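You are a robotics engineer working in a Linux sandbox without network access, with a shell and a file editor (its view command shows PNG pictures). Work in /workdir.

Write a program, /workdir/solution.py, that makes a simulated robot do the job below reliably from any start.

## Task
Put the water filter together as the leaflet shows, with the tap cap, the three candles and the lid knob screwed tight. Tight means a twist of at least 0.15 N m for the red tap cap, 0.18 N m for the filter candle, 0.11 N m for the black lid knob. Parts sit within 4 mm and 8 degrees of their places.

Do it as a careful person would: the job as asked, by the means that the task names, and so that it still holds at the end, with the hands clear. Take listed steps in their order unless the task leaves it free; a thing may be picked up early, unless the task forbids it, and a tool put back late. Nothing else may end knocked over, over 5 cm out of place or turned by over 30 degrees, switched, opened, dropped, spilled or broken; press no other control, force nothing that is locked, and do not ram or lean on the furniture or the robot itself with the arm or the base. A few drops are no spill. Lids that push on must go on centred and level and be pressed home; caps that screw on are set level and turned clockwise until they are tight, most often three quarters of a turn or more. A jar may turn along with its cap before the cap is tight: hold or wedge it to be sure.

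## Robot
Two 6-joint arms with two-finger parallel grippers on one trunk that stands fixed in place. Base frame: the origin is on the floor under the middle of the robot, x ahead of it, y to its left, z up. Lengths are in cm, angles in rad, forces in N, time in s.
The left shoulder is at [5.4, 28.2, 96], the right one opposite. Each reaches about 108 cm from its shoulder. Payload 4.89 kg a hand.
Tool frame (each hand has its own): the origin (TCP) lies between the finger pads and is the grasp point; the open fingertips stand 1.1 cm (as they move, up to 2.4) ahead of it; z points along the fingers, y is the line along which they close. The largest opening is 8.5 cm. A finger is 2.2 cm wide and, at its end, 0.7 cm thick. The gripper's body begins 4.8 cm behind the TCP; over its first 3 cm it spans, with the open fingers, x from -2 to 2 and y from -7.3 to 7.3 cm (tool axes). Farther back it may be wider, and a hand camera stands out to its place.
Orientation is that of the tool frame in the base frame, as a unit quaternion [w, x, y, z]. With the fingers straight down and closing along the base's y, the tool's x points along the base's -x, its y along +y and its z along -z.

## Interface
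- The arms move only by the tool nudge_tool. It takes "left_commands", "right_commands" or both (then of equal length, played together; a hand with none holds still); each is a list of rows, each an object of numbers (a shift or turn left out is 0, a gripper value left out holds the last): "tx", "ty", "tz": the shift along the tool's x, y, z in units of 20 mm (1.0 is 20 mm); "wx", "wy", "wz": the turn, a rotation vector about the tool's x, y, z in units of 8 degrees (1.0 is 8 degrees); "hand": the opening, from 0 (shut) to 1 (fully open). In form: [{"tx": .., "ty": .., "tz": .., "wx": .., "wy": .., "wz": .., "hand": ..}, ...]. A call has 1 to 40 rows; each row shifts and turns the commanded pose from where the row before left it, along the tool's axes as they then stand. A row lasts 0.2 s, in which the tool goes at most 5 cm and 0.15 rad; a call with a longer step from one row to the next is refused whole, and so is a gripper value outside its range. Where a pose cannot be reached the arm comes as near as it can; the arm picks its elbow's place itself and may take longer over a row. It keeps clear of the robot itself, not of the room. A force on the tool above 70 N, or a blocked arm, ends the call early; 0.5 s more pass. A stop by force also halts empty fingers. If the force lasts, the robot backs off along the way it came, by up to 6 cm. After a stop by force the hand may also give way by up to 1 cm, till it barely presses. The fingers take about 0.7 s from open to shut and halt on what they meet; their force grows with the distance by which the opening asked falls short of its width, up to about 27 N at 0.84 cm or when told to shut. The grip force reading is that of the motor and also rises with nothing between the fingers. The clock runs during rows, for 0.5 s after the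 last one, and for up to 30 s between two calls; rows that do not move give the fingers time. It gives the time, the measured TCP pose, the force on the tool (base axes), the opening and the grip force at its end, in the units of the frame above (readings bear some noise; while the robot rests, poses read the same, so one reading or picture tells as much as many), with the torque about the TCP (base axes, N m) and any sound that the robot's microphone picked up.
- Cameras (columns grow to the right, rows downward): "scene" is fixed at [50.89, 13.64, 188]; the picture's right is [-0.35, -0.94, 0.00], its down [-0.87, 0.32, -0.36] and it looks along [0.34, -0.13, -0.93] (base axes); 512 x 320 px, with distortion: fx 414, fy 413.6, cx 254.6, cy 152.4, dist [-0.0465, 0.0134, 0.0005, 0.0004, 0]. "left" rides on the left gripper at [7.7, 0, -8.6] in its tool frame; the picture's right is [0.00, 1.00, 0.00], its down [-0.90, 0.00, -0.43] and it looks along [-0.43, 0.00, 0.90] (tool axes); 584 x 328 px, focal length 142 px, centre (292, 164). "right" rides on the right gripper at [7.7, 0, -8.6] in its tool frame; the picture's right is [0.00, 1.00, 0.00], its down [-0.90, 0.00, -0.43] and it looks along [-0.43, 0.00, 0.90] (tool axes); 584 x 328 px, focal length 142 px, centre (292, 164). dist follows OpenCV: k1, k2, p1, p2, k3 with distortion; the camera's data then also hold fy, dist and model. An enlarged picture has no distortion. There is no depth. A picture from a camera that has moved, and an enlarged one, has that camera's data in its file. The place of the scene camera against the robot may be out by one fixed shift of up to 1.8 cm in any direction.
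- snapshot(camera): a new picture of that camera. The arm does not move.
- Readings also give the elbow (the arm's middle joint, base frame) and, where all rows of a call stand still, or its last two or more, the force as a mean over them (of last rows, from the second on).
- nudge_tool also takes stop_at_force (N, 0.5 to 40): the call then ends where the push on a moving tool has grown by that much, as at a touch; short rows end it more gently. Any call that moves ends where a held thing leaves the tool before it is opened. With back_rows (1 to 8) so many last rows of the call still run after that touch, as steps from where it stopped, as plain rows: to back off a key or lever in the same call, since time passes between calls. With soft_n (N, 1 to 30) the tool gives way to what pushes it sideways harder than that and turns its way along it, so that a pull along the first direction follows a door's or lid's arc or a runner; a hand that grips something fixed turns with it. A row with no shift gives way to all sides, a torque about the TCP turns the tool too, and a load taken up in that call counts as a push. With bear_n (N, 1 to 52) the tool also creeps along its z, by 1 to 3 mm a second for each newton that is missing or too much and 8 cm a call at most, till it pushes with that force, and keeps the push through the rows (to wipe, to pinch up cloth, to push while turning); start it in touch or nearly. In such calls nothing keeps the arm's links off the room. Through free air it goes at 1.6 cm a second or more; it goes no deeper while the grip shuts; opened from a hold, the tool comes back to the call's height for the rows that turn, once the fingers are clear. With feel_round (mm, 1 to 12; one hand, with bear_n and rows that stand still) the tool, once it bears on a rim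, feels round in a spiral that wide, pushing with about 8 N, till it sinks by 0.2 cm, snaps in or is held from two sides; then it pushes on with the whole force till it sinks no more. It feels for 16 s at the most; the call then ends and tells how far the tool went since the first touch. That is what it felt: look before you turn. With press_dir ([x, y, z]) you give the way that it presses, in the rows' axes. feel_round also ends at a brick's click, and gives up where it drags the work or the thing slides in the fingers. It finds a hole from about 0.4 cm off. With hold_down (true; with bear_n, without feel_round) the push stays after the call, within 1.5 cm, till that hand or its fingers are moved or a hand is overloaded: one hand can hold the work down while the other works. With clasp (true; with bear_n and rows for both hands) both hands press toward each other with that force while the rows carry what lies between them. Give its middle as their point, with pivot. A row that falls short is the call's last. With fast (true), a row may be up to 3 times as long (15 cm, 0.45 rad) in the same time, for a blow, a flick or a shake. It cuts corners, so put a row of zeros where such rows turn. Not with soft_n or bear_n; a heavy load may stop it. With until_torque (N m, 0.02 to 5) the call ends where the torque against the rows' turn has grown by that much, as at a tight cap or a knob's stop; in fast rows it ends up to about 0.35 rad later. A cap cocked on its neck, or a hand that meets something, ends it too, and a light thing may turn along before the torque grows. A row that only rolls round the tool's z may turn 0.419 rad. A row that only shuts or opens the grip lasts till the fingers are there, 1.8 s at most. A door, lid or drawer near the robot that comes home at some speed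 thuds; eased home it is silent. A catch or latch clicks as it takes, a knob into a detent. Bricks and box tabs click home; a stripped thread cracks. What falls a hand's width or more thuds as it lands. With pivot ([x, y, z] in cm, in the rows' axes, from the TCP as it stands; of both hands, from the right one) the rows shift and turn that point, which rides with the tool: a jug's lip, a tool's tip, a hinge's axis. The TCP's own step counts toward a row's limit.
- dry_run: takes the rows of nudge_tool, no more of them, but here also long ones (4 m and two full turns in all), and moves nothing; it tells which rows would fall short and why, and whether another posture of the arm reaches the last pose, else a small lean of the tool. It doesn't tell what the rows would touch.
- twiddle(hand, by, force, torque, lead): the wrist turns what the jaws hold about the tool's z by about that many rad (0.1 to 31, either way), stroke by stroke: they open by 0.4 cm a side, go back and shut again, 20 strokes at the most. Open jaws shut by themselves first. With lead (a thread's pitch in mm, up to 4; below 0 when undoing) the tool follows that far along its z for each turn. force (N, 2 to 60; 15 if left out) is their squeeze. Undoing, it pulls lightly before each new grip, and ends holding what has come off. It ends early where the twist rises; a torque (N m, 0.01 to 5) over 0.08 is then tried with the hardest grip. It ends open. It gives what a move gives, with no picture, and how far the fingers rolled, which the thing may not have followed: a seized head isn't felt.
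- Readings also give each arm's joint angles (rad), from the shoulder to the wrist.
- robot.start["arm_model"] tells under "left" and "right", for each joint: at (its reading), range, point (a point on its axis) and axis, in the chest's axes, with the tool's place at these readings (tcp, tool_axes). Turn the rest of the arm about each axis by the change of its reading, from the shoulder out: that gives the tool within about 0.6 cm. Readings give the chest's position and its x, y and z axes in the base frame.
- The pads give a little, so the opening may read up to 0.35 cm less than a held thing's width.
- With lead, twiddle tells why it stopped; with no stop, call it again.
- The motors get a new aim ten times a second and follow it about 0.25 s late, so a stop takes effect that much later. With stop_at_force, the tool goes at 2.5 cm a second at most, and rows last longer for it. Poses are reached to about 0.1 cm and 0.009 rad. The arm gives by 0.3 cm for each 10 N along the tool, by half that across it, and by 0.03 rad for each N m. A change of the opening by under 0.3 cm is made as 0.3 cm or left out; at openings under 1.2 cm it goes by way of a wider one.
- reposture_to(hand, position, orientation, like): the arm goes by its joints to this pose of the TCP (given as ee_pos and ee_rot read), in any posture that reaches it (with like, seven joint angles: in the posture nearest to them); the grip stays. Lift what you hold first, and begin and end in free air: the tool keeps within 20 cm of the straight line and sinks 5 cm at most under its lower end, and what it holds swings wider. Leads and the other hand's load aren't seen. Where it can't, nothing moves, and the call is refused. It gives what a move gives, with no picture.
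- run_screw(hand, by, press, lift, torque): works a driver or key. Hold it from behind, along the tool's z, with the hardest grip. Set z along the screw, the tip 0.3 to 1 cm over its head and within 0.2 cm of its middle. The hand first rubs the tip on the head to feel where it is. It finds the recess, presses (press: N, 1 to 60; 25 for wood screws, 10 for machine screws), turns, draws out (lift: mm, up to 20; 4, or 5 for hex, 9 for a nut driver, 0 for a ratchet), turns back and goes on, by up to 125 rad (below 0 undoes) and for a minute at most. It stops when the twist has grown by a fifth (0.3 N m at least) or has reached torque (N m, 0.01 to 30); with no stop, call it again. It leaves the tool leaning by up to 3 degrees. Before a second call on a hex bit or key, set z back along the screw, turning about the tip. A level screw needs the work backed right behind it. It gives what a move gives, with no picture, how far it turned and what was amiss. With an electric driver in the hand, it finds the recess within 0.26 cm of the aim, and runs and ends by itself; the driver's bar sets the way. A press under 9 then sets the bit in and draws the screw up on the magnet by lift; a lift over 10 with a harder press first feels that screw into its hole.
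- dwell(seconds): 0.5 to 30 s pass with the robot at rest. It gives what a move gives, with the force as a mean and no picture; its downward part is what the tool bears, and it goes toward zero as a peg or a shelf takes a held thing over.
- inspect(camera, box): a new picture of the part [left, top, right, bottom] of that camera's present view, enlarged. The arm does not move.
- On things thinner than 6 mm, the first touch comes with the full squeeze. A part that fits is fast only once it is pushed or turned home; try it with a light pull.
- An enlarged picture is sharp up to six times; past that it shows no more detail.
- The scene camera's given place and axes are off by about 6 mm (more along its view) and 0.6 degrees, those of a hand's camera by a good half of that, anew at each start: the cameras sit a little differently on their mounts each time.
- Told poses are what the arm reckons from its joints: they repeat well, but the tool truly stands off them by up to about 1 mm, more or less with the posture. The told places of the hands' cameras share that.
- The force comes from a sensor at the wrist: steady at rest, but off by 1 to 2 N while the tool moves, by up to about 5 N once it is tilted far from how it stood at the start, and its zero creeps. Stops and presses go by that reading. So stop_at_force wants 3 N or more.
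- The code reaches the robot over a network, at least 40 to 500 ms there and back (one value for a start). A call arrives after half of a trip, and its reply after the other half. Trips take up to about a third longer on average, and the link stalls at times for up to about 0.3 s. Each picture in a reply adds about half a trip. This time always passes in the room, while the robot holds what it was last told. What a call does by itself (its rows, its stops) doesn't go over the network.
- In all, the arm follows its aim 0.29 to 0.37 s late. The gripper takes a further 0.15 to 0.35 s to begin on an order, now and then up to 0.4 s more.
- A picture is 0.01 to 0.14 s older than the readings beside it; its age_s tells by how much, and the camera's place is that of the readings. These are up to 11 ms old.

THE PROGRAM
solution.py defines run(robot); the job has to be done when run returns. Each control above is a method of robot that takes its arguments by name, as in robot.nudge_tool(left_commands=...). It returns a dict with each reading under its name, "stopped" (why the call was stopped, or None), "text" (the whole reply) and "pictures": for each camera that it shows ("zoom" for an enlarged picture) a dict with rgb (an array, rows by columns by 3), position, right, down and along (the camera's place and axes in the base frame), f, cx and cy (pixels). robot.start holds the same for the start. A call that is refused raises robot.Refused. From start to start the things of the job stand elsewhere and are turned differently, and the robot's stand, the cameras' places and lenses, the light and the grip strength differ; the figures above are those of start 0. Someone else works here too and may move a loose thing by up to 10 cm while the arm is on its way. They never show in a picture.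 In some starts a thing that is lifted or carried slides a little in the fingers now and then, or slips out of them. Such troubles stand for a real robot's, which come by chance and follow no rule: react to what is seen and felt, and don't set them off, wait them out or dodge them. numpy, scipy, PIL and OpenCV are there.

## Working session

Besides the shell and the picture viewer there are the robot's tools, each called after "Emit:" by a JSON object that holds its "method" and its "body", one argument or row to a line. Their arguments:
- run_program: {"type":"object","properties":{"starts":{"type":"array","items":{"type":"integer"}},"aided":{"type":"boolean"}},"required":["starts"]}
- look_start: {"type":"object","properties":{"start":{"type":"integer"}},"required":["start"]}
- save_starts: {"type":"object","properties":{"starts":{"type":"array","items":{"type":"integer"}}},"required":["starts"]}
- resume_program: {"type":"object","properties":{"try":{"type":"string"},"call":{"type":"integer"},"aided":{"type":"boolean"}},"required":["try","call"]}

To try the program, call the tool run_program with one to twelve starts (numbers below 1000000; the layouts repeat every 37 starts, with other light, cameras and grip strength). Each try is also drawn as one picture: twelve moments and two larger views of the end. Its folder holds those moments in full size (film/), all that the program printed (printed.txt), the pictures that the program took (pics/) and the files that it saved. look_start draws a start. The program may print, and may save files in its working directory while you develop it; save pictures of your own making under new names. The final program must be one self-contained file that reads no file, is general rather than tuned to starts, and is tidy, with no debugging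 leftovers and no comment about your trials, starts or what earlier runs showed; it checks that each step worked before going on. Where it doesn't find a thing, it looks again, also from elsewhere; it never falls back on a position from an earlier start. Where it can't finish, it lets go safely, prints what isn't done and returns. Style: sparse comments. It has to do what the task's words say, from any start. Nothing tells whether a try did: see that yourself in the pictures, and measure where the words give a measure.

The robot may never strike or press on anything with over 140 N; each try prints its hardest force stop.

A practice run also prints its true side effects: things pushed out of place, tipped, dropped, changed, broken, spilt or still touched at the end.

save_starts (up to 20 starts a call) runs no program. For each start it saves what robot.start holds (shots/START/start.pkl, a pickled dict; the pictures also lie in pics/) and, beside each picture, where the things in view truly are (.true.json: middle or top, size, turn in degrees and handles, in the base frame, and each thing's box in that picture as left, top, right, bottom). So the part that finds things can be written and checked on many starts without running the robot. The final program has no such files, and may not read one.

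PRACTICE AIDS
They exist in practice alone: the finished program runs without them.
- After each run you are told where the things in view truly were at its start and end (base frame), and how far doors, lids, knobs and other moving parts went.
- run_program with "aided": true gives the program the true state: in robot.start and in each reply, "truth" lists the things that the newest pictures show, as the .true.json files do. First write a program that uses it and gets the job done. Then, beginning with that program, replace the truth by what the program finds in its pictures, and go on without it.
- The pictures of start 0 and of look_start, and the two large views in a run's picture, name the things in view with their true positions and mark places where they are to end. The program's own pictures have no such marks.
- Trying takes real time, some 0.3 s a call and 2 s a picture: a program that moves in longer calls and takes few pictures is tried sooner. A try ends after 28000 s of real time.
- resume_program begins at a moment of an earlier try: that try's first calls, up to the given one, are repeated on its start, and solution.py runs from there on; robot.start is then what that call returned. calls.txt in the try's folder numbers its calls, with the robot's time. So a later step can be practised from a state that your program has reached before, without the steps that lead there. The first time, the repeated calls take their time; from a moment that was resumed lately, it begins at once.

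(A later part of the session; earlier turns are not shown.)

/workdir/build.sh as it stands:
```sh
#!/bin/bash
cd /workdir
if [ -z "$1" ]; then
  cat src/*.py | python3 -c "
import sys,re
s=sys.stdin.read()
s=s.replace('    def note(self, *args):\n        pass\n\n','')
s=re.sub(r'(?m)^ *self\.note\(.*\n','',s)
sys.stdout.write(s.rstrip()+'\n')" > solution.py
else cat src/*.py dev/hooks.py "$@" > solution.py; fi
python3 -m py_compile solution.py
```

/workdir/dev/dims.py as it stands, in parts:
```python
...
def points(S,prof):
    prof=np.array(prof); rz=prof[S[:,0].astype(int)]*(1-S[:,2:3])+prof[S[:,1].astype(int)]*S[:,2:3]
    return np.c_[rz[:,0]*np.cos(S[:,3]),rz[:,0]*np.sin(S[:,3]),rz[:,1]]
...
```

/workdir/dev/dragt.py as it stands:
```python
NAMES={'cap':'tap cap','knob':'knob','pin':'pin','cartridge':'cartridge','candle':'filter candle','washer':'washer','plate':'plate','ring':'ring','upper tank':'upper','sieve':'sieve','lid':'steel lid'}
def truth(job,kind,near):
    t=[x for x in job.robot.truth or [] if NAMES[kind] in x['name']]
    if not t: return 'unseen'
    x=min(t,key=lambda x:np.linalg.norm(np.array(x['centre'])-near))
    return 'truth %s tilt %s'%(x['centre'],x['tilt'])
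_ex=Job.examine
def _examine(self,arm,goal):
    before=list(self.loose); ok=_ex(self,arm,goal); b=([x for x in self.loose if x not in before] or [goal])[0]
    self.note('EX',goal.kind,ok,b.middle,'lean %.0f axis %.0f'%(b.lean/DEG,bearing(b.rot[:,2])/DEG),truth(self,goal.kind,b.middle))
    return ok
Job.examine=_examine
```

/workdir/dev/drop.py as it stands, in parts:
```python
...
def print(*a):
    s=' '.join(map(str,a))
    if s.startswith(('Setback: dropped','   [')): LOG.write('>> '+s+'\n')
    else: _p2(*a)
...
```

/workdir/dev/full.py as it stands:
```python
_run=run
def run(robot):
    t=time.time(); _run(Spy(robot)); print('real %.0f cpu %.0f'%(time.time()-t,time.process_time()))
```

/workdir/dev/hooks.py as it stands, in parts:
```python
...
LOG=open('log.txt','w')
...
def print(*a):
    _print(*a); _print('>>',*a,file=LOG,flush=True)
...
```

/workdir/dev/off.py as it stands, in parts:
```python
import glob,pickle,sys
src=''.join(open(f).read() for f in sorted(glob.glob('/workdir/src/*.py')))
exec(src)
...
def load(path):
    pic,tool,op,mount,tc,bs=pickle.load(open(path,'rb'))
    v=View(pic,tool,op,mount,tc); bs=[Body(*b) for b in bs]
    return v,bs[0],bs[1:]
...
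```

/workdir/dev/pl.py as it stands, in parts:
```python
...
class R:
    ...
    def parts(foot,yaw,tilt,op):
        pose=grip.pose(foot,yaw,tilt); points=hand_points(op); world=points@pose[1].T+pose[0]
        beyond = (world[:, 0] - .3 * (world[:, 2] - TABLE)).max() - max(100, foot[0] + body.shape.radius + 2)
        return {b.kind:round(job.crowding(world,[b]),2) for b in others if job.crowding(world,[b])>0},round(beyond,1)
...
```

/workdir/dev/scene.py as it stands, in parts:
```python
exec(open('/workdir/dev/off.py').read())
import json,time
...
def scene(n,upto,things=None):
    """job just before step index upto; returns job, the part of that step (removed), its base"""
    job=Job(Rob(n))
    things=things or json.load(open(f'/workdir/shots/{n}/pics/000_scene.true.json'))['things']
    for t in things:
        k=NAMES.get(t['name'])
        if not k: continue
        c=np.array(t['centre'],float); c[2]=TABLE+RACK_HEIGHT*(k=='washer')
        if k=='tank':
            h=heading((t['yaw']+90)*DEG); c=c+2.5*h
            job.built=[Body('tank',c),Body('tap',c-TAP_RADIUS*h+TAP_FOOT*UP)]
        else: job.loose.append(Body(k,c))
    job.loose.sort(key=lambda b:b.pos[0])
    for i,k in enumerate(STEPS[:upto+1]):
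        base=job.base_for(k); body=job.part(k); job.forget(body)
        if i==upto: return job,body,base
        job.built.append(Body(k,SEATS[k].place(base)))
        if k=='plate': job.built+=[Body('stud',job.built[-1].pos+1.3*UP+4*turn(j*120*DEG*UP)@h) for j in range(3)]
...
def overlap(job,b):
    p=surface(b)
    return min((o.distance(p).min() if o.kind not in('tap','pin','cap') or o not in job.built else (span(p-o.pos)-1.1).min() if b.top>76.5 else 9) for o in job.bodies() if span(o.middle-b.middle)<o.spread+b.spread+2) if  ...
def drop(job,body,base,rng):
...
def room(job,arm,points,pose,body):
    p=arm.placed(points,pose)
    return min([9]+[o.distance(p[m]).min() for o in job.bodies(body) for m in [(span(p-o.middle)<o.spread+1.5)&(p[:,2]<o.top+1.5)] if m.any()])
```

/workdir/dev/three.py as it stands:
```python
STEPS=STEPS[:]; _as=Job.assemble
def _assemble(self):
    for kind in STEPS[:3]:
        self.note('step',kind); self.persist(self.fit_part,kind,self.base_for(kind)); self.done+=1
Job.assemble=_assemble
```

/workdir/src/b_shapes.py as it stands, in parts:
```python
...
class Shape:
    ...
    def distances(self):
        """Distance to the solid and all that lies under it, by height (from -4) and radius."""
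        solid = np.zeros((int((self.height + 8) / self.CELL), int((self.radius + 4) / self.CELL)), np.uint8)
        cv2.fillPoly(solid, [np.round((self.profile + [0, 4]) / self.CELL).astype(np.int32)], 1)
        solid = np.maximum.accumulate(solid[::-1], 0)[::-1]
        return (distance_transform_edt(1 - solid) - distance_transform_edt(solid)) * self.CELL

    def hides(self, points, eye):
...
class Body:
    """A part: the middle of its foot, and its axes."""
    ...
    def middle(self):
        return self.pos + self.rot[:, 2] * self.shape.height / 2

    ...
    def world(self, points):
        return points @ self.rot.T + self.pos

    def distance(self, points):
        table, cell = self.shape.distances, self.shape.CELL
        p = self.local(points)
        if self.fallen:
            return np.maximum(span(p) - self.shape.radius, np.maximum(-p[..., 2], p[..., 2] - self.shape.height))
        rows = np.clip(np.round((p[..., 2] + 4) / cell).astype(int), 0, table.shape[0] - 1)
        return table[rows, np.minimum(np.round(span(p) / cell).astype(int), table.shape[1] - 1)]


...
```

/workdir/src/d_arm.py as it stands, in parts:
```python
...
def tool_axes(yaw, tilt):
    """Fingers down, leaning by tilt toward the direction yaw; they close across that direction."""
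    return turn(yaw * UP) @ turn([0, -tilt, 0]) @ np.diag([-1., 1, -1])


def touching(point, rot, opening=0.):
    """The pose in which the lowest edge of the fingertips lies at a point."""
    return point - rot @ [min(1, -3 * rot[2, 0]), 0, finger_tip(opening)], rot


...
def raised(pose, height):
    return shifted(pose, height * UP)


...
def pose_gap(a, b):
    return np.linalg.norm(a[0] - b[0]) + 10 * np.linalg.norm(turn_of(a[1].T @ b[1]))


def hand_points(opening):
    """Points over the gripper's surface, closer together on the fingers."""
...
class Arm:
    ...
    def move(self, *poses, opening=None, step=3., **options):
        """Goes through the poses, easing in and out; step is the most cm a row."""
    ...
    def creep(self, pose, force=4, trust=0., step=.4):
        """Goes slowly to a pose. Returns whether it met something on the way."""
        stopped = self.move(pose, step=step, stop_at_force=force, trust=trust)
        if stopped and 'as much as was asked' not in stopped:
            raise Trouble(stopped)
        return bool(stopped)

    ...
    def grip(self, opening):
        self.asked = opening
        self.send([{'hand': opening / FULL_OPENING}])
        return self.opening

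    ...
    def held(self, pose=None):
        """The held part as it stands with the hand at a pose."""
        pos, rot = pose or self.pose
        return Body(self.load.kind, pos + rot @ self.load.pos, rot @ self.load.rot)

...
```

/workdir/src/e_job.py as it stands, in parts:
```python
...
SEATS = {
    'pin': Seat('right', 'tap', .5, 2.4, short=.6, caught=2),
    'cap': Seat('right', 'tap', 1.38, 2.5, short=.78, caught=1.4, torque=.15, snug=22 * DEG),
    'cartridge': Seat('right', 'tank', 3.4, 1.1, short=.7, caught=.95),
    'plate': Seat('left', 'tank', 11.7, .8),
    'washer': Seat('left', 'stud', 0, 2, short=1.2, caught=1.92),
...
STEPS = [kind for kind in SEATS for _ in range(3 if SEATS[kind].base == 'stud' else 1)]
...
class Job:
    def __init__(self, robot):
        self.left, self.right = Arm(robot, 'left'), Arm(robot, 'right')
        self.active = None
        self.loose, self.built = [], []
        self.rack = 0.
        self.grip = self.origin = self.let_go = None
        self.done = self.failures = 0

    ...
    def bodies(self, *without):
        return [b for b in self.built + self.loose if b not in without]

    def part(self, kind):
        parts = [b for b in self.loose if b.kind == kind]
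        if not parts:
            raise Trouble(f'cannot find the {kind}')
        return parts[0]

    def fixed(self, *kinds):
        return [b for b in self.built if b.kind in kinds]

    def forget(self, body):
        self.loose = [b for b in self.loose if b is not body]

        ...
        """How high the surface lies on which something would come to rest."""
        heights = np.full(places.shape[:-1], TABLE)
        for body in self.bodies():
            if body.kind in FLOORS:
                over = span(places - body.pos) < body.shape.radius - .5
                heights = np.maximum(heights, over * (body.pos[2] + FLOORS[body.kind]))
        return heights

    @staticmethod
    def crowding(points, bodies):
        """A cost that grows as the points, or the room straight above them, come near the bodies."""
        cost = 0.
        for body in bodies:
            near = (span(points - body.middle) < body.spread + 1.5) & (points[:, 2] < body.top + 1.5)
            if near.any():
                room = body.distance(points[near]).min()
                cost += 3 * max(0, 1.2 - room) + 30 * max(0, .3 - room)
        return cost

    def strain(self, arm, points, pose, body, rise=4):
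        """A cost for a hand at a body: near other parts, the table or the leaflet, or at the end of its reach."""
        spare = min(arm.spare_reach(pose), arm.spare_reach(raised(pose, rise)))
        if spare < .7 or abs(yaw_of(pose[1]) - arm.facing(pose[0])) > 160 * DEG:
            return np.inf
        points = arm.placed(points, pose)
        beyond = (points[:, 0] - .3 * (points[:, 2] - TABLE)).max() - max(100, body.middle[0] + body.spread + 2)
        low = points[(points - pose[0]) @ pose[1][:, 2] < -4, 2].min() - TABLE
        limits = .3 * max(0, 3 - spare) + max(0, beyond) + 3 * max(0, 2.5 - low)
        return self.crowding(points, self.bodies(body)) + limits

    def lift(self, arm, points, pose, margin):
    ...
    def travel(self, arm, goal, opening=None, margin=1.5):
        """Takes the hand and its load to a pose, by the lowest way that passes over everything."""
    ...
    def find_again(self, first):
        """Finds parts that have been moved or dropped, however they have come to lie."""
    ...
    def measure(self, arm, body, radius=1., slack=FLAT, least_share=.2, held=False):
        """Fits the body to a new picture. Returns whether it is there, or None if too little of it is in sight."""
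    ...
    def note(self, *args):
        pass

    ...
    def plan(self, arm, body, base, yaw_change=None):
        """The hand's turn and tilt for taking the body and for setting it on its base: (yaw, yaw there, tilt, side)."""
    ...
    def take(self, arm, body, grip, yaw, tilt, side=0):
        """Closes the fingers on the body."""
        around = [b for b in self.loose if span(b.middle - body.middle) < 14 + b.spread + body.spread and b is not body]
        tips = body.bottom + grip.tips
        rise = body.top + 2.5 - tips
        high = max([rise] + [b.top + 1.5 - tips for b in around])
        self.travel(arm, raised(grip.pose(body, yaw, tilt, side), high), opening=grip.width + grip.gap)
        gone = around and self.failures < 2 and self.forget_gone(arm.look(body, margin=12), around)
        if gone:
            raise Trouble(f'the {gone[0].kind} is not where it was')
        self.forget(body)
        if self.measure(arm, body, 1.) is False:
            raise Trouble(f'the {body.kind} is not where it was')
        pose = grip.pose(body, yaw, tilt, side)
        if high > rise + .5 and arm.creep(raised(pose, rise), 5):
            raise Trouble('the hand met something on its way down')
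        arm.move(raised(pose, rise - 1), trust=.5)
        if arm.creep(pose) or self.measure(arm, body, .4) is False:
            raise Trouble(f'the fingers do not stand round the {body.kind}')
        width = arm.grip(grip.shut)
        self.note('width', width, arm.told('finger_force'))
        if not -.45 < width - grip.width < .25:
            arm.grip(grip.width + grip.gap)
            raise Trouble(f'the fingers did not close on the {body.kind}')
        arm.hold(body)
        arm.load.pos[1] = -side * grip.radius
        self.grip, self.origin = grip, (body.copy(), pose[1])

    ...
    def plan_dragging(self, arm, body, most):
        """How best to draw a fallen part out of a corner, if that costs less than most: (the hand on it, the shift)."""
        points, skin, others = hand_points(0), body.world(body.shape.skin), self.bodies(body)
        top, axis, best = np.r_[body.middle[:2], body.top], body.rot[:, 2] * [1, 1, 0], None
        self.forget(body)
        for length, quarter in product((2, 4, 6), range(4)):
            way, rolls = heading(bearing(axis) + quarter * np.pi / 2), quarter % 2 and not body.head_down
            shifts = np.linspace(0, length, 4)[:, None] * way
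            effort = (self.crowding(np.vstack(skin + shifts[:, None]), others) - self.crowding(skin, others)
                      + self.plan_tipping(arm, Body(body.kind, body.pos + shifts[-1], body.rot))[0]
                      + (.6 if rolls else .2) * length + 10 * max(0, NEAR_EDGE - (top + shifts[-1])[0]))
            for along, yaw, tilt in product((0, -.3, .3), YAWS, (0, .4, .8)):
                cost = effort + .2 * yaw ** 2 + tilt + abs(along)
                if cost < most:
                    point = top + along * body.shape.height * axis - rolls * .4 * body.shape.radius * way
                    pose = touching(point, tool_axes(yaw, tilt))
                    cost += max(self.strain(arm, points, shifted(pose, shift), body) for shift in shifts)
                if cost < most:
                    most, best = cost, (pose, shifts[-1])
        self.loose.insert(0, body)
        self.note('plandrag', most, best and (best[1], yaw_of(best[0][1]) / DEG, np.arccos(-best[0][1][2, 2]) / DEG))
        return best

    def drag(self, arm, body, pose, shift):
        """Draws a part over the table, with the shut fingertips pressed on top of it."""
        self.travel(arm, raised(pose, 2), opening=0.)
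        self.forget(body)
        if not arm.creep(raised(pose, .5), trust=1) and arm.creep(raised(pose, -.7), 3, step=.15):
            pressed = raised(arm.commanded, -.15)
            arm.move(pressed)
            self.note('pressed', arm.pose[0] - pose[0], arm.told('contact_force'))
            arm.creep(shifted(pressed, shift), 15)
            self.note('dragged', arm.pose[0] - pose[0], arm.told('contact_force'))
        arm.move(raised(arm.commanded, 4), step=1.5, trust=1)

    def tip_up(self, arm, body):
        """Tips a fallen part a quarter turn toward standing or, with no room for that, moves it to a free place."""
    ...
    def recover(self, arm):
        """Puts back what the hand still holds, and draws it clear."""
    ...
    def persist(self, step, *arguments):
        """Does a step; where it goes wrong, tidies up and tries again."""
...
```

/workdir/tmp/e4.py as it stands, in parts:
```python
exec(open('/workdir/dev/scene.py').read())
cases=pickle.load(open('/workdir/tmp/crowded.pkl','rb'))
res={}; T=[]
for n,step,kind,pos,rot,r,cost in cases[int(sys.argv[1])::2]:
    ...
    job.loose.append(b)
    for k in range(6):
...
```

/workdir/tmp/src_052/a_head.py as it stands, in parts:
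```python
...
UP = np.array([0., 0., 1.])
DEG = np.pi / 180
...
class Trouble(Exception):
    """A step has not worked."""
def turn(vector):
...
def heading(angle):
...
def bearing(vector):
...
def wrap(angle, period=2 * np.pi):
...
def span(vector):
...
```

```bash
cd /workdir && cat runs/056_start25/log.txt | grep -v around | cut -c1-260
```

```text
10 calibrate sieve [ 0.11 -0.07  0.18] [ 95.2  -22.2   74.08] [0.92 0.89 0.93 0.94]
12 filter tank [82.8  -3.47 74.  ] [(0.58, array([82.69, -3.41, 74.  ])), (0.17, array([78.52, -1.73, 74.  ])), (0.15, array([73.2 ,  9.42, 74.  ])), (0.13, array([83.19, 11.93, 74.  ]))]
13 measure tank [82.72 -3.42 74.  ] lean 0.0 0.71 1.00 [ 0.03 -0.   -0.  ]
17 sightings cartridge [(0.54, array([71.77, -9.68, 76.25]), 90), (0.45, array([ 80.09, -22.58,  77.37]), 0), (0.38, array([ 71.61, -29.57,  77.38]), 0), (0.38, array([ 71.69, -29.6 ,  77.38]), 0), (np.float64(0.37), array([108.26, -16.7 ,  76.25]), 90), (0.36
21 examine cartridge [ 73.91 -12.32  76.25] lean 90.0 0.66 [71.95 -9.57 76.25]
21 examine2 cartridge [ 73.91 -12.32  76.25] lean 90.0
21 EX cartridge True [71.95 -9.57 76.25] lean 90 axis 125 truth [72.0, -9.6, 76.3] tilt 90
21 plandrag 4.18 None
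21 tip cartridge [71.95 -9.57 76.25] 90.00 -54.54 0.00 False 11.18 False 0.00
25 measure cartridge [ 74.   -12.34  76.25] lean 90.0 0.57 0.88 [ 0.09 -0.02 -0.  ]
>> Setback: the fingers do not stand round the cartridge.
32 sightings cartridge [(0.56, array([71.82, -9.65, 76.25]), 90), (0.47, array([ 80.21, -22.56,  77.37]), 0), (np.float64(0.44), array([108.33, -16.6 ,  76.25]), 90), (0.39, array([80.06, -5.96, 80.77]), 0), (0.38, array([ 71.27, -30.28,  77.37]), 0), (0.38, a
36 examine cartridge [ 73.92 -12.33  76.25] lean 90.0 0.64 [71.96 -9.59 76.25]
36 examine2 cartridge [ 73.92 -12.33  76.25] lean 90.0
36 EX cartridge True [71.96 -9.59 76.25] lean 90 axis 125 truth [72.0, -9.6, 76.3] tilt 90
36 plandrag 4.85 None
36 tip cartridge [71.96 -9.59 76.25] 90.00 -54.53 -17.50 False 10.85 False 1.01
40 measure cartridge [ 73.98 -12.3   76.25] lean 90.0 0.56 0.99 [ 0.07  0.03 -0.  ]
>> Setback: the fingers do not stand round the cartridge.
47 sightings cartridge [(0.58, array([71.8 , -9.67, 76.25]), 90), (0.45, array([ 80.13, -22.57,  77.37]), 0), (np.float64(0.41), array([108.41, -16.64,  76.25]), 90), (0.39, array([ 71.25, -30.3 ,  77.37]), 0), (0.37, array([80.01, -5.98, 80.77]), 0), (0.37, a
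51 examine cartridge [ 73.92 -12.33  76.25] lean 90.0 0.64 [71.96 -9.58 76.25]
51 examine2 cartridge [ 73.92 -12.33  76.25] lean 90.0
51 EX cartridge True [71.96 -9.58 76.25] lean 90 axis 125 truth [72.0, -9.6, 76.3] tilt 90
51 plandrag 4.88 ([-4.89 -3.48  0.  ] 20.00 0.00)
56 pressed [-0.02 -0.04 -0.12] [0.5 0.9 4.7]
57 dragged [-4.94 -3.51 -0.18] [1.2 0.  1.6]
61 sightings cartridge [(0.57, array([ 69.38, -11.38,  76.25]), 90), (np.float64(0.46), array([108.41, -16.63,  76.25]), 90), (0.45, array([ 80.1 , -22.58,  77.37]), 0), (0.39, array([ 71.71, -29.57,  77.37]), 0), (0.38, array([ 71.6 , -29.57,  77.37]), 0), (0
65 examine cartridge [ 71.42 -14.1   76.25] lean 90.0 0.65 [ 69.48 -11.35  76.25]
65 examine2 cartridge [ 71.42 -14.1   76.25] lean 90.0
65 EX cartridge True [ 69.48 -11.35  76.25] lean 90 axis 125 truth [69.5, -11.4, 76.3] tilt 90
65 tip cartridge [ 69.48 -11.35  76.25] 90.00 35.19 0.00 False 6.08 True 0.00
67 measure cartridge [ 71.43 -14.07  76.25] lean 90.0 0.72 1.00 [ 0.    0.04 -0.  ]
71 measure cartridge [ 71.44 -14.02  76.25] lean 90.0 0.67 1.00 [ 0.01  0.05 -0.  ]
72 width 6.76 30.8
73 lay [ 69.   -15.    76.25] 90.00 -80.00 0.12
82 examine cartridge [ 67.37 -15.5   76.25] lean 90.0 0.19 [ 70.71 -14.96  76.25]
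82 examine2 cartridge [ 67.37 -15.5   76.25] lean 90.0
82 EX cartridge False [ 69.   -15.    76.25] lean 90 axis 10 truth [65.7, -15.8, 76.3] tilt 90
>> Setback: the cartridge has rolled away.
86 sightings cartridge [(0.59, array([ 65.61, -15.93,  76.25]), 90), (np.float64(0.46), array([108.43, -16.65,  76.25]), 90), (0.41, array([ 71.74, -29.62,  77.37]), 0), (0.39, array([ 80.99, -22.32,  77.37]), 0), (0.37, array([ 71.2 , -30.29,  77.37]), 0), (0
90 examine cartridge [ 62.43 -16.37  76.25] lean 90.0 0.64 [ 65.74 -15.74  76.25]
90 examine2 cartridge [ 62.43 -16.37  76.25] lean 90.0
90 EX cartridge True [ 65.74 -15.74  76.25] lean 90 axis 11 truth [65.7, -15.8, 76.3] tilt 90
90 tip cartridge [ 65.74 -15.74  76.25] 90.00 10.80 35.00 True 0.01 False 0.00
92 measure cartridge [ 62.45 -16.36  76.25] lean 90.0 0.81 1.00 [0.03 0.01 0.  ]
96 measure cartridge [ 63.02 -16.22  76.25] lean 90.0 0.28 1.00 [0.57 0.15 0.  ]
>> Setback: the fingers do not stand round the cartridge.
100 sightings cartridge [(0.72, array([ 73.47, -13.45,  76.25]), 90), (0.7, array([ 73.45, -13.43,  76.25]), 90), (np.float64(0.45), array([108.37, -16.66,  76.25]), 90), (0.43, array([ 80.17, -22.59,  77.37]), 0), (0.39, array([ 71.71, -29.56,  77.38]), 0), (
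104 examine cartridge [ 70.73 -15.12  76.25] lean 90.0 0.71 [ 73.61 -13.36  76.25]
104 examine2 cartridge [ 70.73 -15.12  76.25] lean 90.0
104 EX cartridge True [ 73.61 -13.36  76.25] lean 90 axis 32 truth [73.6, -13.4, 76.3] tilt 90
104 tip cartridge [ 73.61 -13.36  76.25] 90.00 31.56 35.00 True 0.06 False 0.00
106 measure cartridge [ 70.76 -15.1   76.25] lean 90.0 0.82 1.00 [0.03 0.02 0.  ]
110 measure cartridge [ 70.78 -15.06  76.25] lean 90.0 0.80 1.00 [0.01 0.05 0.  ]
111 width 4.49 30.6
112 lay [ 69.   -15.    77.38] 180.00 -140.00 0.13
122 examine cartridge [ 69.02 -14.93  74.  ] lean 0.0 0.66 [ 69.02 -14.93  77.38]
122 examine2 cartridge [ 69.02 -14.93  74.  ] lean 0.0
122 EX cartridge True [ 69.02 -14.93  77.38] lean 0 axis 130 truth [69.0, -15.0, 77.4] tilt 180
124 measure tank [82.75 -3.4  74.  ] lean 0.0 0.74 1.00 [ 0.03  0.02 -0.  ]
124 plan cartridge 0.00 [52. 58.  0.] 0
126 measure cartridge [ 68.97 -14.9   74.  ] lean 0.0 0.79 1.00 [-0.06  0.03 -0.  ]
129 measure cartridge [ 68.98 -14.93  74.  ] lean 0.0 0.74 1.00 [ 0.01 -0.03 -0.  ]
130 width 4.45 29.8
132 load cartridge [ 68.95 -14.88  75.5 ] lean 0.3 0.70 0.89 [-0.03  0.03  0.07]
135 load cartridge [82.81 -3.36 80.42] lean 0.4 0.64 0.89 [-0.05  0.01  0.1 ]
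137 measure tank [82.76 -3.37 74.  ] lean 0.0 0.74 0.59 [ 0.01  0.03 -0.  ]
139 over [-0.   -0.08  1.34]
140 down 4 [-0.02 -0.07  0.79]
150 measure cartridge [82.77 -3.44 77.35] lean 1.1 0.73 0.81 [ 0.04 -0.   -0.05]
150 seated cartridge [ 0.01 -0.07 -0.05] 1.11
```

```bash
cd /workdir/runs/056_start25 && ls v0[5-9]*.jpg v10*.jpg | tr '\n' ' '; python3 /workdir/tmp/mont.py /workdir/tmp/m.png 3 0.75 v071_measure_cartridge.jpg v082_examine_cartridge.jpg v090_examine_cartridge.jpg v092_measure_cartridge.jpg v096_measure_cartridge.jpg v104_examine_cartridge.jpg
```

```text
v051_examine2_cartridge.jpg v051_examine_cartridge.jpg v065_examine2_cartridge.jpg v065_examine_cartridge.jpg v067_measure_cartridge.jpg v071_measure_cartridge.jpg v082_examine2_cartridge.jpg v082_examine_cartridge.jpg v090_examine2_cartridge.jpg v090_examine_cartridge.jpg v092_measure_cartridge.jpg v096_measure_cartridge.jpg v104_examine2_cartridge.jpg v104_examine_cartridge.jpg v106_measure_cartridge.jpg 
```

View /workdir/tmp/m.png

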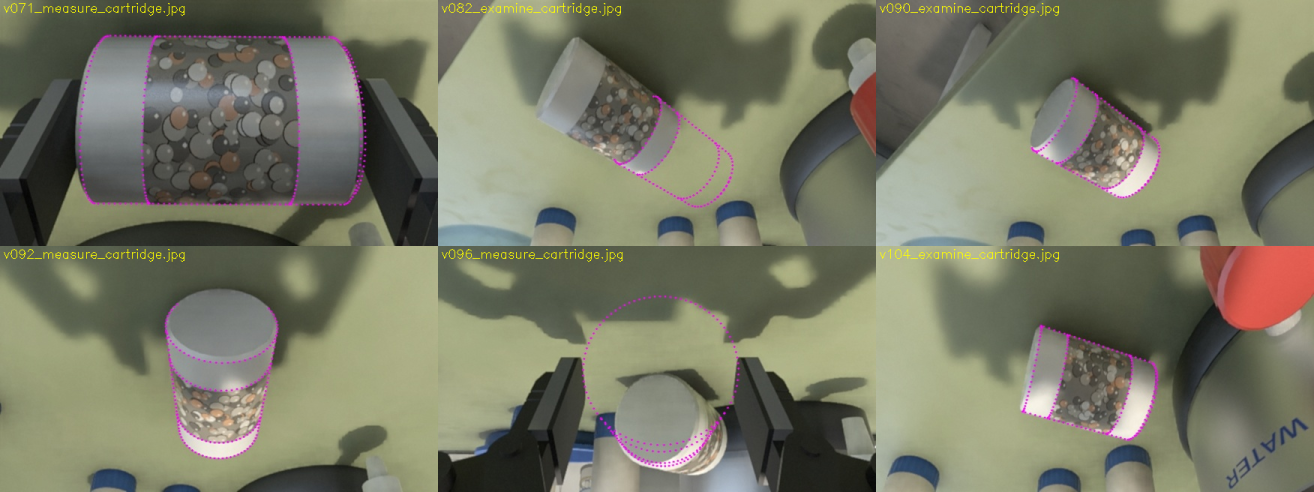

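```bash
cd /workdir && python3 - <<'E'
def sub(path,a,b):
    s=open(path).read(); assert s.count(a)==1,(path,a,s.count(a)); open(path,'w').write(s.replace(a,b))
sub('src/b_shapes.py','''        """Distance to the solid and all that lies under it, by height (from -4) and radius."""''','''        """Distance to the solid and all that lies under it, by height (from -4) and radius: hollow, and filled up."""''')
sub('src/b_shapes.py','''        return (distance_transform_edt(1 - solid) - distance_transform_edt(solid)) * self.CELL
''','''        filled = np.maximum.accumulate(solid[:, ::-1], 1)[:, ::-1]
        return [(distance_transform_edt(1 - s) - distance_transform_edt(s)) * self.CELL for s in (solid, filled)]
''')
sub('src/b_shapes.py','''    def distance(self, points):
        table, cell = self.shape.distances, self.shape.CELL
''','''    def distance(self, points, filled):
        table, cell = self.shape.distances[int(filled)], self.shape.CELL
''')
sub('src/e_job.py','''    @staticmethod
    def crowding(points, bodies):
        """A cost that grows as the points, or the room straight above them, come near the bodies."""
        cost = 0.
        for body in bodies:
            near = (span(points - body.middle) < body.spread + 1.5) & (points[:, 2] < body.top + 1.5)
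            if near.any():
                room = body.distance(points[near]).min()
''','''    def crowding(self, points, body):
        """A cost that grows as points at a body, or the room straight above them, come near the other parts."""
        cost = 0.
        for other in self.bodies(body):
            near = (span(points - other.middle) < other.spread + 1.5) & (points[:, 2] < other.top + 1.5)
            if near.any():
                room = other.distance(points[near], filled=span(body.middle - other.middle) > other.spread).min()
''')
sub('src/e_job.py','''        return self.crowding(points, self.bodies(body)) + limits
''','''        return self.crowding(points, body) + limits + 15 * sum(pose_gap(pose, p) < 2 for p in self.not_again)
''')
sub('src/e_job.py','''        self.loose, self.built = [], []
''','''        self.loose, self.built, self.not_again = [], [], []
''')
sub('src/e_job.py','''        if high > rise + .5 and arm.creep(raised(pose, rise), 5):
            raise Trouble('the hand met something on its way down')
        arm.move(raised(pose, rise - 1), trust=.5)
        if arm.creep(pose) or self.measure(arm, body, .4) is False:
''','''        blocked = high > rise + .5 and arm.creep(raised(pose, rise), 5)
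        if blocked or arm.move(raised(pose, rise - 1), trust=.5) or arm.creep(pose):
            self.not_again.append(pose)
            raise Trouble('the hand met something on its way down')
        if self.measure(arm, body, .4) is False:
''')
sub('src/e_job.py','''        arm.load.pos[1] = -side * grip.radius
''','''        arm.load.pos[1] -= arm.load.middle[1] + side * grip.radius
''')
sub('src/e_job.py','''        points, skin, others = hand_points(0), body.world(body.shape.skin), self.bodies(body)
''','''        points, skin = hand_points(0), body.world(body.shape.skin)
''')
sub('src/e_job.py','''shifts[:, None]), others) - self.crowding(skin, others)''','''shifts[:, None]), body) - self.crowding(skin, body)''')
sub('src/e_job.py','''        self.travel(arm, raised(pose, 2), opening=0.)
        self.forget(body)
''','''        self.not_again.append(pose)
        self.travel(arm, raised(pose, 2), opening=0.)
        self.forget(body)
''')
s=open('dev/scene.py').read()
s=s.replace("o.distance(p).min()","o.distance(p,span(b.middle-o.middle)>o.spread).min()").replace("o.distance(p[m]).min()","o.distance(p[m],span(body.middle-o.middle)>o.spread).min()")
open('dev/scene.py','w').write(s)
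E
cat > tmp/e5.py <<'E'
import sys
txt=open('/workdir/dev/scene.py').read()
off=open('/workdir/dev/off.py').read().replace('/workdir/src/',sys.argv[1])
exec(off); exec(txt.split('\n',1)[1])
out={}
for n in list(range(20))+[25]:
    for i,k in enumerate(STEPS):
        job,body,base=scene(n,i); job.loose.append(body)
        ws=[t for t in json.load(open(f'/workdir/shots/{n}/pics/000_scene.true.json'))['things'] if 'washer' in t['name']]
        job.rack=(ws[0]['yaw']+90)*DEG
        costs=[]; job.note=lambda *a: costs.append(a[2])
        out[n,i]=(job.plan(getattr(job,SEATS[k].side),body,base,.1 if k=='plate' else None),costs[0])
pickle.dump(out,open(sys.argv[2],'wb'))
E
python3 tmp/e5.py /workdir/tmp/src_052/ tmp/p_old.pkl & python3 tmp/e5.py /workdir/src/ tmp/p_new.pkl; wait; python3 - <<'E'
import pickle,numpy as np
a,b=(pickle.load(open(f'/workdir/tmp/p_{x}.pkl','rb')) for x in('old','new'))
d=[k for k in a if not np.allclose(a[k][0],b[k][0])]
print(len(a),len(d))
for k in d: print(k,np.round(np.array(a[k][0][:3])*57.3),round(a[k][1],2),np.round(np.array(b[k][0][:3])*57.3),round(b[k][1],2))
print([round(max(b[n,i][1] for n in range(20)),1) for i in range(15)])
E
```

```text
315 0
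[np.float64(1.7), np.float64(4.9), np.float64(0.8), np.float64(1.4), np.float64(5.6), np.float64(7.1), np.float64(7.5), np.float64(1.7), np.float64(1.2), np.float64(0.8), np.float64(7.0), np.float64(0.6), np.float64(0.9), np.float64(1.2), np.float64(2.3)]
```

```bash
cd /workdir && sed -i 's/^ims=\[\]/sys.exit()\nims=[]/' tmp/e2.py && python3 tmp/e2.py; (python3 tmp/e4.py 0) > tmp/o0.txt 2>&1 & (python3 tmp/e4.py 1) > tmp/o1.txt 2>&1; wait; cat tmp/o0.txt tmp/o1.txt
```

```text
117 of 960
free clean drags handhit parthit; max time 2.8319404125213623
pin 18 [13  9 24  2  0]
cap 9 [ 9  9 15  0  0]
cartridge 8 [6 6 9 0 0]
candle 20 [20 20 16  0  0]
knob 4 [4 4 7 0 0]
free clean drags handhit parthit; max time 2.6290767192840576
pin 17 [10  6 27  3  0]
cap 9 [ 9  8 13  1  0]
cartridge 9 [9 9 9 0 0]
candle 20 [20 20  9  0  0]
knob 3 [ 3  1 10  2  0]
```

```bash
cd /workdir && cat > dev/dragx.py <<'E'
def flipped(b): return Body(b.kind,b.pos+b.rot[:,2]*b.shape.height,b.rot@turn([0,np.pi,0]))
START=int(os.getcwd().split('start')[-1])
def _assemble(self):
    arm=self.right
    for kind in (['pin','candle'] if START%2 else ['cap','cartridge','knob']):
        try:
            self.failures=2
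            b=self.part(kind); self.forget(b); b=flipped(b); self.loose.insert(0,b)
            self.tip_up(arm,b)
            for quarter,rel,tilt in ((0,0,0),(2,0,.8),(0,90,.8),(2,90,.4),(1,90,.8),(3,0,.4)):
                b=[x for x in self.loose if x.kind==kind and x.fallen][0]
                ax=b.rot[:,2]*[1,1,0]; a0=wrap(bearing(ax),np.pi); way=heading(a0+quarter*np.pi/2); rolls=quarter%2
                point=np.r_[b.middle[:2],b.top]-rolls*.4*b.shape.radius*way
                pose=touching(point,tool_axes(wrap(a0+rel*DEG,np.pi),tilt))
                st=self.strain(arm,hand_points(0),pose,b)
                self.note('FORCE',kind,quarter,rel,tilt,'from',b.middle,'shift',4*way,'strain',st)
                if st>8: continue
                self.drag(arm,b,pose,4*way); self.find_again(arm)
            self.persist(self.standing,arm,kind)
        except (Trouble,IndexError) as t:
            print('trouble',t); self.recover(arm)
Job.assemble=_assemble
E
./build.sh dev/full.py dev/dragt.py dev/dragx.py
```

```text
(no output)
```

Emit:
{"method": "run_program", "body": {
  "starts": [3,20],
  "aided": true
}}

```text
start 3: the program ran to its end; ended at 353 s after 136 calls; force stops 0; side effects: none; picture: runs/057_start3/film.png
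truly, at the start (base frame, cm): steel lower tank middle [82.1, -3.1, 80.2], turned -94.0 degrees; orange valve pin middle [72.3, -14.8, 75.7], turned -70.0 degrees; mineral cartridge middle [71.7, -26.9, 77.4], turned -105.0 degrees; candle plate middle [89.9, 18.6, 75.6], turned -85.0 degrees; black washer middle [109.6, 34.5, 75.5], turned -82.0 degrees; black washer middle [103.1, 33.5, 75.5], turned -82.0 degrees; black washer middle [96.7, 32.6, 75.5], turned -82.0 degrees; yellow sealing ring middle [74.6, 39.7, 74.4], turned -81.0 degrees; clear upper tank middle [83.0, -48.2, 79.0], turned -78.0 degrees; blue sieve middle [91.9, -21.6, 74.9], turned -92.0 degrees; steel lid middle [69.7, 17.9, 76.1], turned -90.0 degrees; red tap cap middle [62.7, -10.4, 75.5], turned -95.0 degrees; filter candle middle [80.0, -16.4, 77.6], turned -74.0 degrees; filter candle middle [80.2, -24.1, 77.6], turned -76.0 degrees; filter candle middle [83.7, -33.5, 77.6], turned -107.0 degrees; black lid knob middle [94.2, -35.2, 75.2], turned -80.0 degrees
truly, at the end (base frame, cm): steel lower tank middle [82.1, -3.1, 80.2], turned -94.0 degrees; orange valve pin middle [66.0, -39.0, 75.7], turned -85.0 degrees; mineral cartridge middle [71.7, -26.9, 77.4], turned -105.0 degrees; candle plate middle [89.9, 18.6, 75.6], turned -85.0 degrees; black washer middle [109.6, 34.5, 75.5], turned -82.0 degrees; black washer middle [103.1, 33.5, 75.5], turned -82.0 degrees; black washer middle [96.7, 32.6, 75.5], turned -82.0 degrees; yellow sealing ring middle [74.6, 39.7, 74.4], turned -81.0 degrees; clear upper tank middle [83.0, -48.2, 79.0], turned -78.0 degrees; blue sieve middle [91.9, -21.6, 74.9], turned -92.0 degrees; steel lid middle [69.7, 17.9, 76.1], turned -90.0 degrees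; red tap cap middle [62.7, -10.4, 75.5], turned -95.0 degrees; filter candle middle [80.0, -16.4, 77.6], turned -74.0 degrees; filter candle middle [80.2, -24.1, 77.6], turned -76.0 degrees; filter candle middle [83.7, -33.5, 77.6], turned -107.0 degrees; black lid knob middle [94.2, -35.2, 75.2], turned -80.0 degrees
trouble the candle is not where it was
The filter is put together.
real 346 cpu 83

start 20: the program ran to its end; ended at 838 s after 277 calls; force stops 0; side effects: none; picture: runs/057_start20/film.png
truly, at the start (base frame, cm): steel lower tank middle [87.4, -3.1, 80.2], turned -94.0 degrees; orange valve pin middle [64.6, -4.5, 75.7], turned -103.0 degrees; mineral cartridge middle [65.2, -23.9, 77.4], turned -101.0 degrees; candle plate middle [91.1, 16.6, 75.6], turned -82.0 degrees; black washer middle [100.1, 35.4, 75.5], turned -107.0 degrees; black washer middle [93.9, 37.2, 75.5], turned -107.0 degrees; black washer middle [87.6, 39.1, 75.5], turned -107.0 degrees; yellow sealing ring middle [70.5, 38.6, 74.4], turned -94.0 degrees; clear upper tank middle [75.3, -46.9, 79.0], turned -99.0 degrees; blue sieve middle [92.7, -21.6, 74.9], turned -89.0 degrees; steel lid middle [71.1, 16.5, 76.1], turned -84.0 degrees; red tap cap middle [68.0, -13.6, 75.5], turned -101.0 degrees; filter candle middle [78.8, -15.7, 77.6], turned -107.0 degrees; filter candle middle [73.4, -24.0, 77.6], turned -110.0 degrees; filter candle middle [81.3, -30.7, 77.6], turned -83.0 degrees; black lid knob middle [95.4, -34.7, 75.2], turned -117.0 degrees
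truly, at the end (base frame, cm): steel lower tank middle [87.4, -3.1, 80.2], turned -94.0 degrees; orange valve pin middle [64.6, -4.5, 75.7], turned -103.0 degrees; mineral cartridge middle [65.8, -33.0, 77.4], turned -112.0 degrees; candle plate middle [91.1, 16.6, 75.6], turned -82.0 degrees; black washer middle [100.1, 35.4, 75.5], turned -107.0 degrees; black washer middle [93.9, 37.2, 75.5], turned -107.0 degrees; black washer middle [87.6, 39.1, 75.5], turned -107.0 degrees; yellow sealing ring middle [70.5, 38.6, 74.4], turned -94.0 degrees; clear upper tank middle [75.3, -46.9, 79.0], turned -99.0 degrees; blue sieve middle [92.7, -21.6, 74.9], turned -89.0 degrees; steel lid middle [71.1, 16.5, 76.1], turned -84.0 degrees; red tap cap middle [68.9, -11.9, 75.5], turned 168.0 degrees; filter candle middle [78.8, -15.7, 77.6], turned -107.0 degrees; filter candle middle [73.4, -24.0, 77.6], turned -110.0 degrees; filter candle middle [81.3, -30.7, 77.6], turned -83.0 degrees; black lid knob middle [95.4, -34.7, 75.2], turned -117.0 degrees
trouble the fingers do not stand round the knob
The filter is put together.
real 868 cpu 243
```

```bash
cd /workdir && for d in $(ls -d runs/057_*); do echo $d; grep -E "FORCE|pressed|dragged|EX|>>| tip " $d/log.txt | cut -c1-170; done
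```

```text
runs/057_start20
32 tip cap [ 67.86 -13.56  75.53] 180.00 -20.00 35.00 True 0.02 False 0.00
49 EX cap True [ 68.92 -11.89  75.57] lean 89 axis 120 truth [68.8, -11.9, 75.5] tilt 90
49 FORCE cap 0 0 0 from [ 68.92 -11.89  75.57] shift [ 2.02 -3.45  0.  ] strain 0.00
53 pressed [-0.01  0.02  0.03] [ 0.3 -0.4  2.7]
54 dragged [ 2.01 -3.52  0.21] [ 0.9 -2.2  8. ]
62 EX cap True [ 66.62 -14.39  75.55] lean 90 axis 142 truth [66.5, -14.4, 75.5] tilt 90
62 FORCE cap 2 0 0.80 from [ 66.62 -14.39  75.55] shift [-3.14  2.47  0.  ] strain 0.00
66 pressed [ 0.03 -0.03  0.06] [ 3.4 -0.5  5.7]
67 dragged [-3.12  2.46 -0.06] [ 2.8 -0.6  0.4]
75 EX cap True [ 64.36 -12.56  75.54] lean 180 axis 166 truth [64.3, -12.5, 75.5] tilt 180
75 FORCE cap 0 90 0.80 from [ 64.36 -12.56  75.54] shift [ 3.87 -1.    0.  ] strain 27.45
75 FORCE cap 2 90 0.40 from [ 64.36 -12.56  75.54] shift [-3.87  1.    0.  ] strain 0.00
79 pressed [ 0.    0.02 -0.42] [-0.4  0.2  2.6]
80 dragged [-3.84  0.92 -0.5 ] [ 1.9 -0.8  1.9]
88 EX cap True [ 61.94 -12.4   75.67] lean 180 axis 121 truth [61.3, -11.8, 76.0] tilt 154
88 FORCE cap 1 90 0.80 from [ 61.94 -12.4   75.67] shift [3.42 2.08 0.  ] strain 0.00
92 pressed [-0.01  0.05 -0.55] [ 1.  -0.4 -1.4]
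93 dragged [ 3.38  2.07 -0.59] [ 1.2 -0.7 -0.6]
101 EX cap True [ 63.77 -11.36  75.54] lean 180 axis 163 truth [63.7, -11.3, 75.5] tilt 180
101 FORCE cap 3 0 0.40 from [ 63.77 -11.36  75.54] shift [-1.18 -3.82  0.  ] strain 0.00
105 pressed [ 0.   -0.02 -0.35] [ 1.9 -1.2  4.2]
106 dragged [-1.21 -3.83 -0.42] [ 2.1 -0.6  0.4]
114 EX cap True [ 63.12 -12.63  75.54] lean 180 axis 170 truth [63.0, -12.5, 75.5] tilt 180
114 tip cap [ 63.12 -12.63  75.54] 179.60 0.00 35.00 True 0.00 False 0.00
132 EX cap True [ 68.8  -11.99  75.55] lean 90 axis -40 truth [68.7, -12.0, 75.5] tilt 90
132 tip cap [ 68.8  -11.99  75.55] 90.00 -39.88 0.00 False 5.10 False 0.00
150 EX cap True [ 69.17 -11.69  75.55] lean 90 axis 160 truth [69.1, -11.7, 75.5] tilt 90
150 tip cap [ 69.17 -11.69  75.55] 90.00 -19.96 35.00 True 0.02 False 0.00
168 EX cap True [ 68.96 -11.89  75.65] lean 0 axis 65 truth [68.9, -11.9, 75.5] tilt 0
168 tip cartridge [ 65.14 -23.96  77.37] 180.00 0.00 35.00 True 0.00 False 0.00
185 EX cartridge True [ 65.84 -33.08  76.25] lean 90 axis 20 truth [65.8, -33.0, 76.2] tilt 90
185 FORCE cartridge 0 0 0 from [ 65.84 -33.08  76.25] shift [3.76 1.35 0.  ] strain 0.00
189 pressed [ 0.02 -0.02  0.08] [0.4 0.  4. ]
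190 dragged [3.74 1.35 0.08] [-0.9 -1.1  5. ]
198 EX cartridge True [ 69.58 -31.66  76.25] lean 90 axis 20 truth [69.5, -31.6, 76.2] tilt 90
198 FORCE cartridge 2 0 0.80 from [ 69.58 -31.66  76.25] shift [-3.76 -1.36  0.  ] strain 0.00
202 pressed [0.03 0.   0.11] [ 1.7 -1.4  3.3]
203 dragged [-3.76 -1.32  0.09] [3.  0.6 5.4]
211 EX cartridge True [ 65.79 -33.05  76.25] lean 90 axis 20 truth [65.7, -33.0, 76.2] tilt 90
211 FORCE cartridge 0 90 0.80 from [ 65.79 -33.05  76.25] shift [3.76 1.35 0.  ] strain 0.00
215 pressed [0.01 0.03 0.1 ] [ 2.1 -1.1  5. ]
216 dragged [3.74 1.33 0.08] [ 1.4 -1.4  5.9]
224 EX cartridge True [ 69.52 -31.72  76.25] lean 90 axis 20 truth [69.5, -31.7, 76.2] tilt 90
224 FORCE cartridge 2 90 0.40 from [ 69.52 -31.72  76.25] shift [-3.76 -1.36  0.  ] strain 0.00
228 pressed [ 0.03 -0.03  0.1 ] [ 1.  -0.9  4.5]
229 dragged [-3.69 -1.34  0.13] [2.4 0.  5.8]
237 EX cartridge True [ 65.79 -33.06  76.25] lean 90 axis 20 truth [65.7, -33.0, 76.2] tilt 90
237 FORCE cartridge 1 90 0.80 from [ 65.79 -33.06  76.25] shift [-1.35  3.77  0.  ] strain 15.00
237 FORCE cartridge 3 0 0.40 from [ 65.79 -33.06  76.25] shift [ 1.35 -3.77  0.  ] strain 0.00
241 pressed [-0.02  0.01  0.05] [ 0.3 -1.   6. ]
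242 dragged [ 1.33 -3.75 -0.  ] [ 0.6 -0.4  4.2]
250 EX cartridge True [ 66.12 -34.21  76.25] lean 90 axis 20 truth [66.1, -34.2, 76.3] tilt 90
250 tip cartridge [ 66.12 -34.21  76.25] 90.00 20.04 35.00 True 0.02 False 0.00
269 EX cartridge True [ 65.81 -33.07  77.53] lean 0 axis -4 truth [65.8, -33.0, 77.4] tilt 0
269 tip knob [ 95.05 -34.61  75.25] 180.00 -40.00 35.00 True 0.10 False 0.00
>> trouble the fingers do not stand round the knob
>> The filter is put together.
>> real 868 cpu 243
runs/057_start3
32 tip pin [ 72.43 -14.86  75.7 ] 180.00 0.00 35.00 True 0.00 False 0.00
49 EX pin True [ 65.94 -35.98  74.6 ] lean 90 axis 20 truth [66.0, -35.9, 74.6] tilt 90
49 FORCE pin 0 0 0 from [ 65.94 -35.98  74.6 ] shift [3.76 1.38 0.  ] strain 0.00
53 pressed [-0.01 -0.04 -0.11] [1.2 0.  2.8]
54 dragged [ 3.79  1.41 -0.04] [0.  0.6 4.6]
62 EX pin True [ 67.39 -35.33  74.6 ] lean 90 axis 21 truth [67.4, -35.3, 74.6] tilt 90
62 FORCE pin 2 0 0.80 from [ 67.39 -35.33  74.6 ] shift [-3.74 -1.41  0.  ] strain 1.55
66 pressed [-0.02 -0.   -0.04] [ 1.  -0.5  6. ]
67 dragged [-3.81 -1.34 -0.2 ] [0.8 0.7 2.2]
75 EX pin True [ 67.13 -35.55  74.6 ] lean 90 axis 20 truth [67.1, -35.5, 74.6] tilt 90
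75 FORCE pin 0 90 0.80 from [ 67.13 -35.55  74.6 ] shift [3.76 1.37 0.  ] strain 20.09
75 FORCE pin 2 90 0.40 from [ 67.13 -35.55  74.6 ] shift [-3.76 -1.37  0.  ] strain 0.00
79 pressed [-0.01 -0.01 -0.04] [-0.9 -1.   4.2]
80 dragged [-3.67 -1.31 -0.04] [1.4 1.2 2.7]
88 EX pin True [ 63.71 -36.83  74.6 ] lean 90 axis 20 truth [63.7, -36.8, 74.6] tilt 90
88 FORCE pin 1 90 0.80 from [ 63.71 -36.83  74.6 ] shift [-1.37  3.76  0.  ] strain 1.55
92 pressed [0.03 0.01 0.03] [ 0.  -0.7  2.4]
93 dragged [-1.41  3.72 -0.12] [ 0.   0.  -0.6]
101 EX pin True [ 63.51 -36.32  74.6 ] lean 90 axis 21 truth [63.5, -36.3, 74.6] tilt 90
101 FORCE pin 3 0 0.40 from [ 63.51 -36.32  74.6 ] shift [ 1.41 -3.74  0.  ] strain 0.00
105 pressed [-0.   -0.01 -0.06] [ 1.  -0.9  2.8]
106 dragged [ 1.39 -3.71 -0.22] [ 0.4 -0.4  0.4]
114 EX pin True [ 63.84 -37.16  74.6 ] lean 90 axis 21 truth [63.9, -37.1, 74.6] tilt 90
114 tip pin [ 63.84 -37.16  74.6 ] 90.00 20.58 35.00 True 0.03 False 0.00
132 EX pin True [ 66.01 -39.01  75.7 ] lean 0 axis 179 truth [66.0, -39.0, 75.7] tilt 0
132 tip candle [ 80.15 -16.52  77.6 ] 180.00 80.00 35.00 True 0.74 False 0.00
>> trouble the candle is not where it was
>> The filter is put together.
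>> real 346 cpu 83
```

```bash
cd /workdir && cat > dev/corner.py <<'E'
START=int(os.getcwd().split('start')[-1]); RNG=np.random.default_rng(START*11+int(os.getcwd().split('/')[-1][:3]) if os.getcwd().split('/')[-1][:3].isdigit() else START)
D={'step':-1}
_lower=Job.lower
def _lo(self,arm,base,near):
    first=D['step']!=self.done; D['step']=self.done
    if first and self.done in DROPS:
        tank,tap=self.fixed('tank','tap'); kind=arm.load.kind
        for _ in range(200):
            a=bearing(tap.pos-tank.pos)+RNG.uniform(20,75)*DEG
            p=tank.pos+heading(a)*(8.3+arm.load.shape.radius+RNG.uniform(.3,2.5))+UP*RNG.uniform(3,7)
            rot=tool_axes(wrap(a+np.pi)+RNG.uniform(-.6,.6),RNG.uniform(.3,.8))
            pose=(p-rot@arm.load.pos,rot); b=arm.held(pose)
            if self.strain(arm,hand_points(arm.opening+2),pose,b)<2 and self.crowding(b.world(b.shape.skin),b)<4 and all(span(p-o.pos)>6 for o in self.loose): break
        else: return _lower(self,arm,base,near)
        self.travel(arm,pose); arm.grip(arm.opening+2); arm.grip(arm.asked)
        print('DROP',kind,'at',arm.held().middle)
        raise Trouble('dropped')
    return _lower(self,arm,base,near)
Job.lower=_lo
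_p2=print
def print(*a):
    s=' '.join(map(str,a))
    if s.startswith(('Setback: dropped','   [','DROP')): LOG.write('>> '+s+'\n')
    else: _p2(*a)
DROPS=(0,1,2)
E
./build.sh dev/full.py dev/dragt.py dev/three.py dev/corner.py
```

```text
(no output)
```

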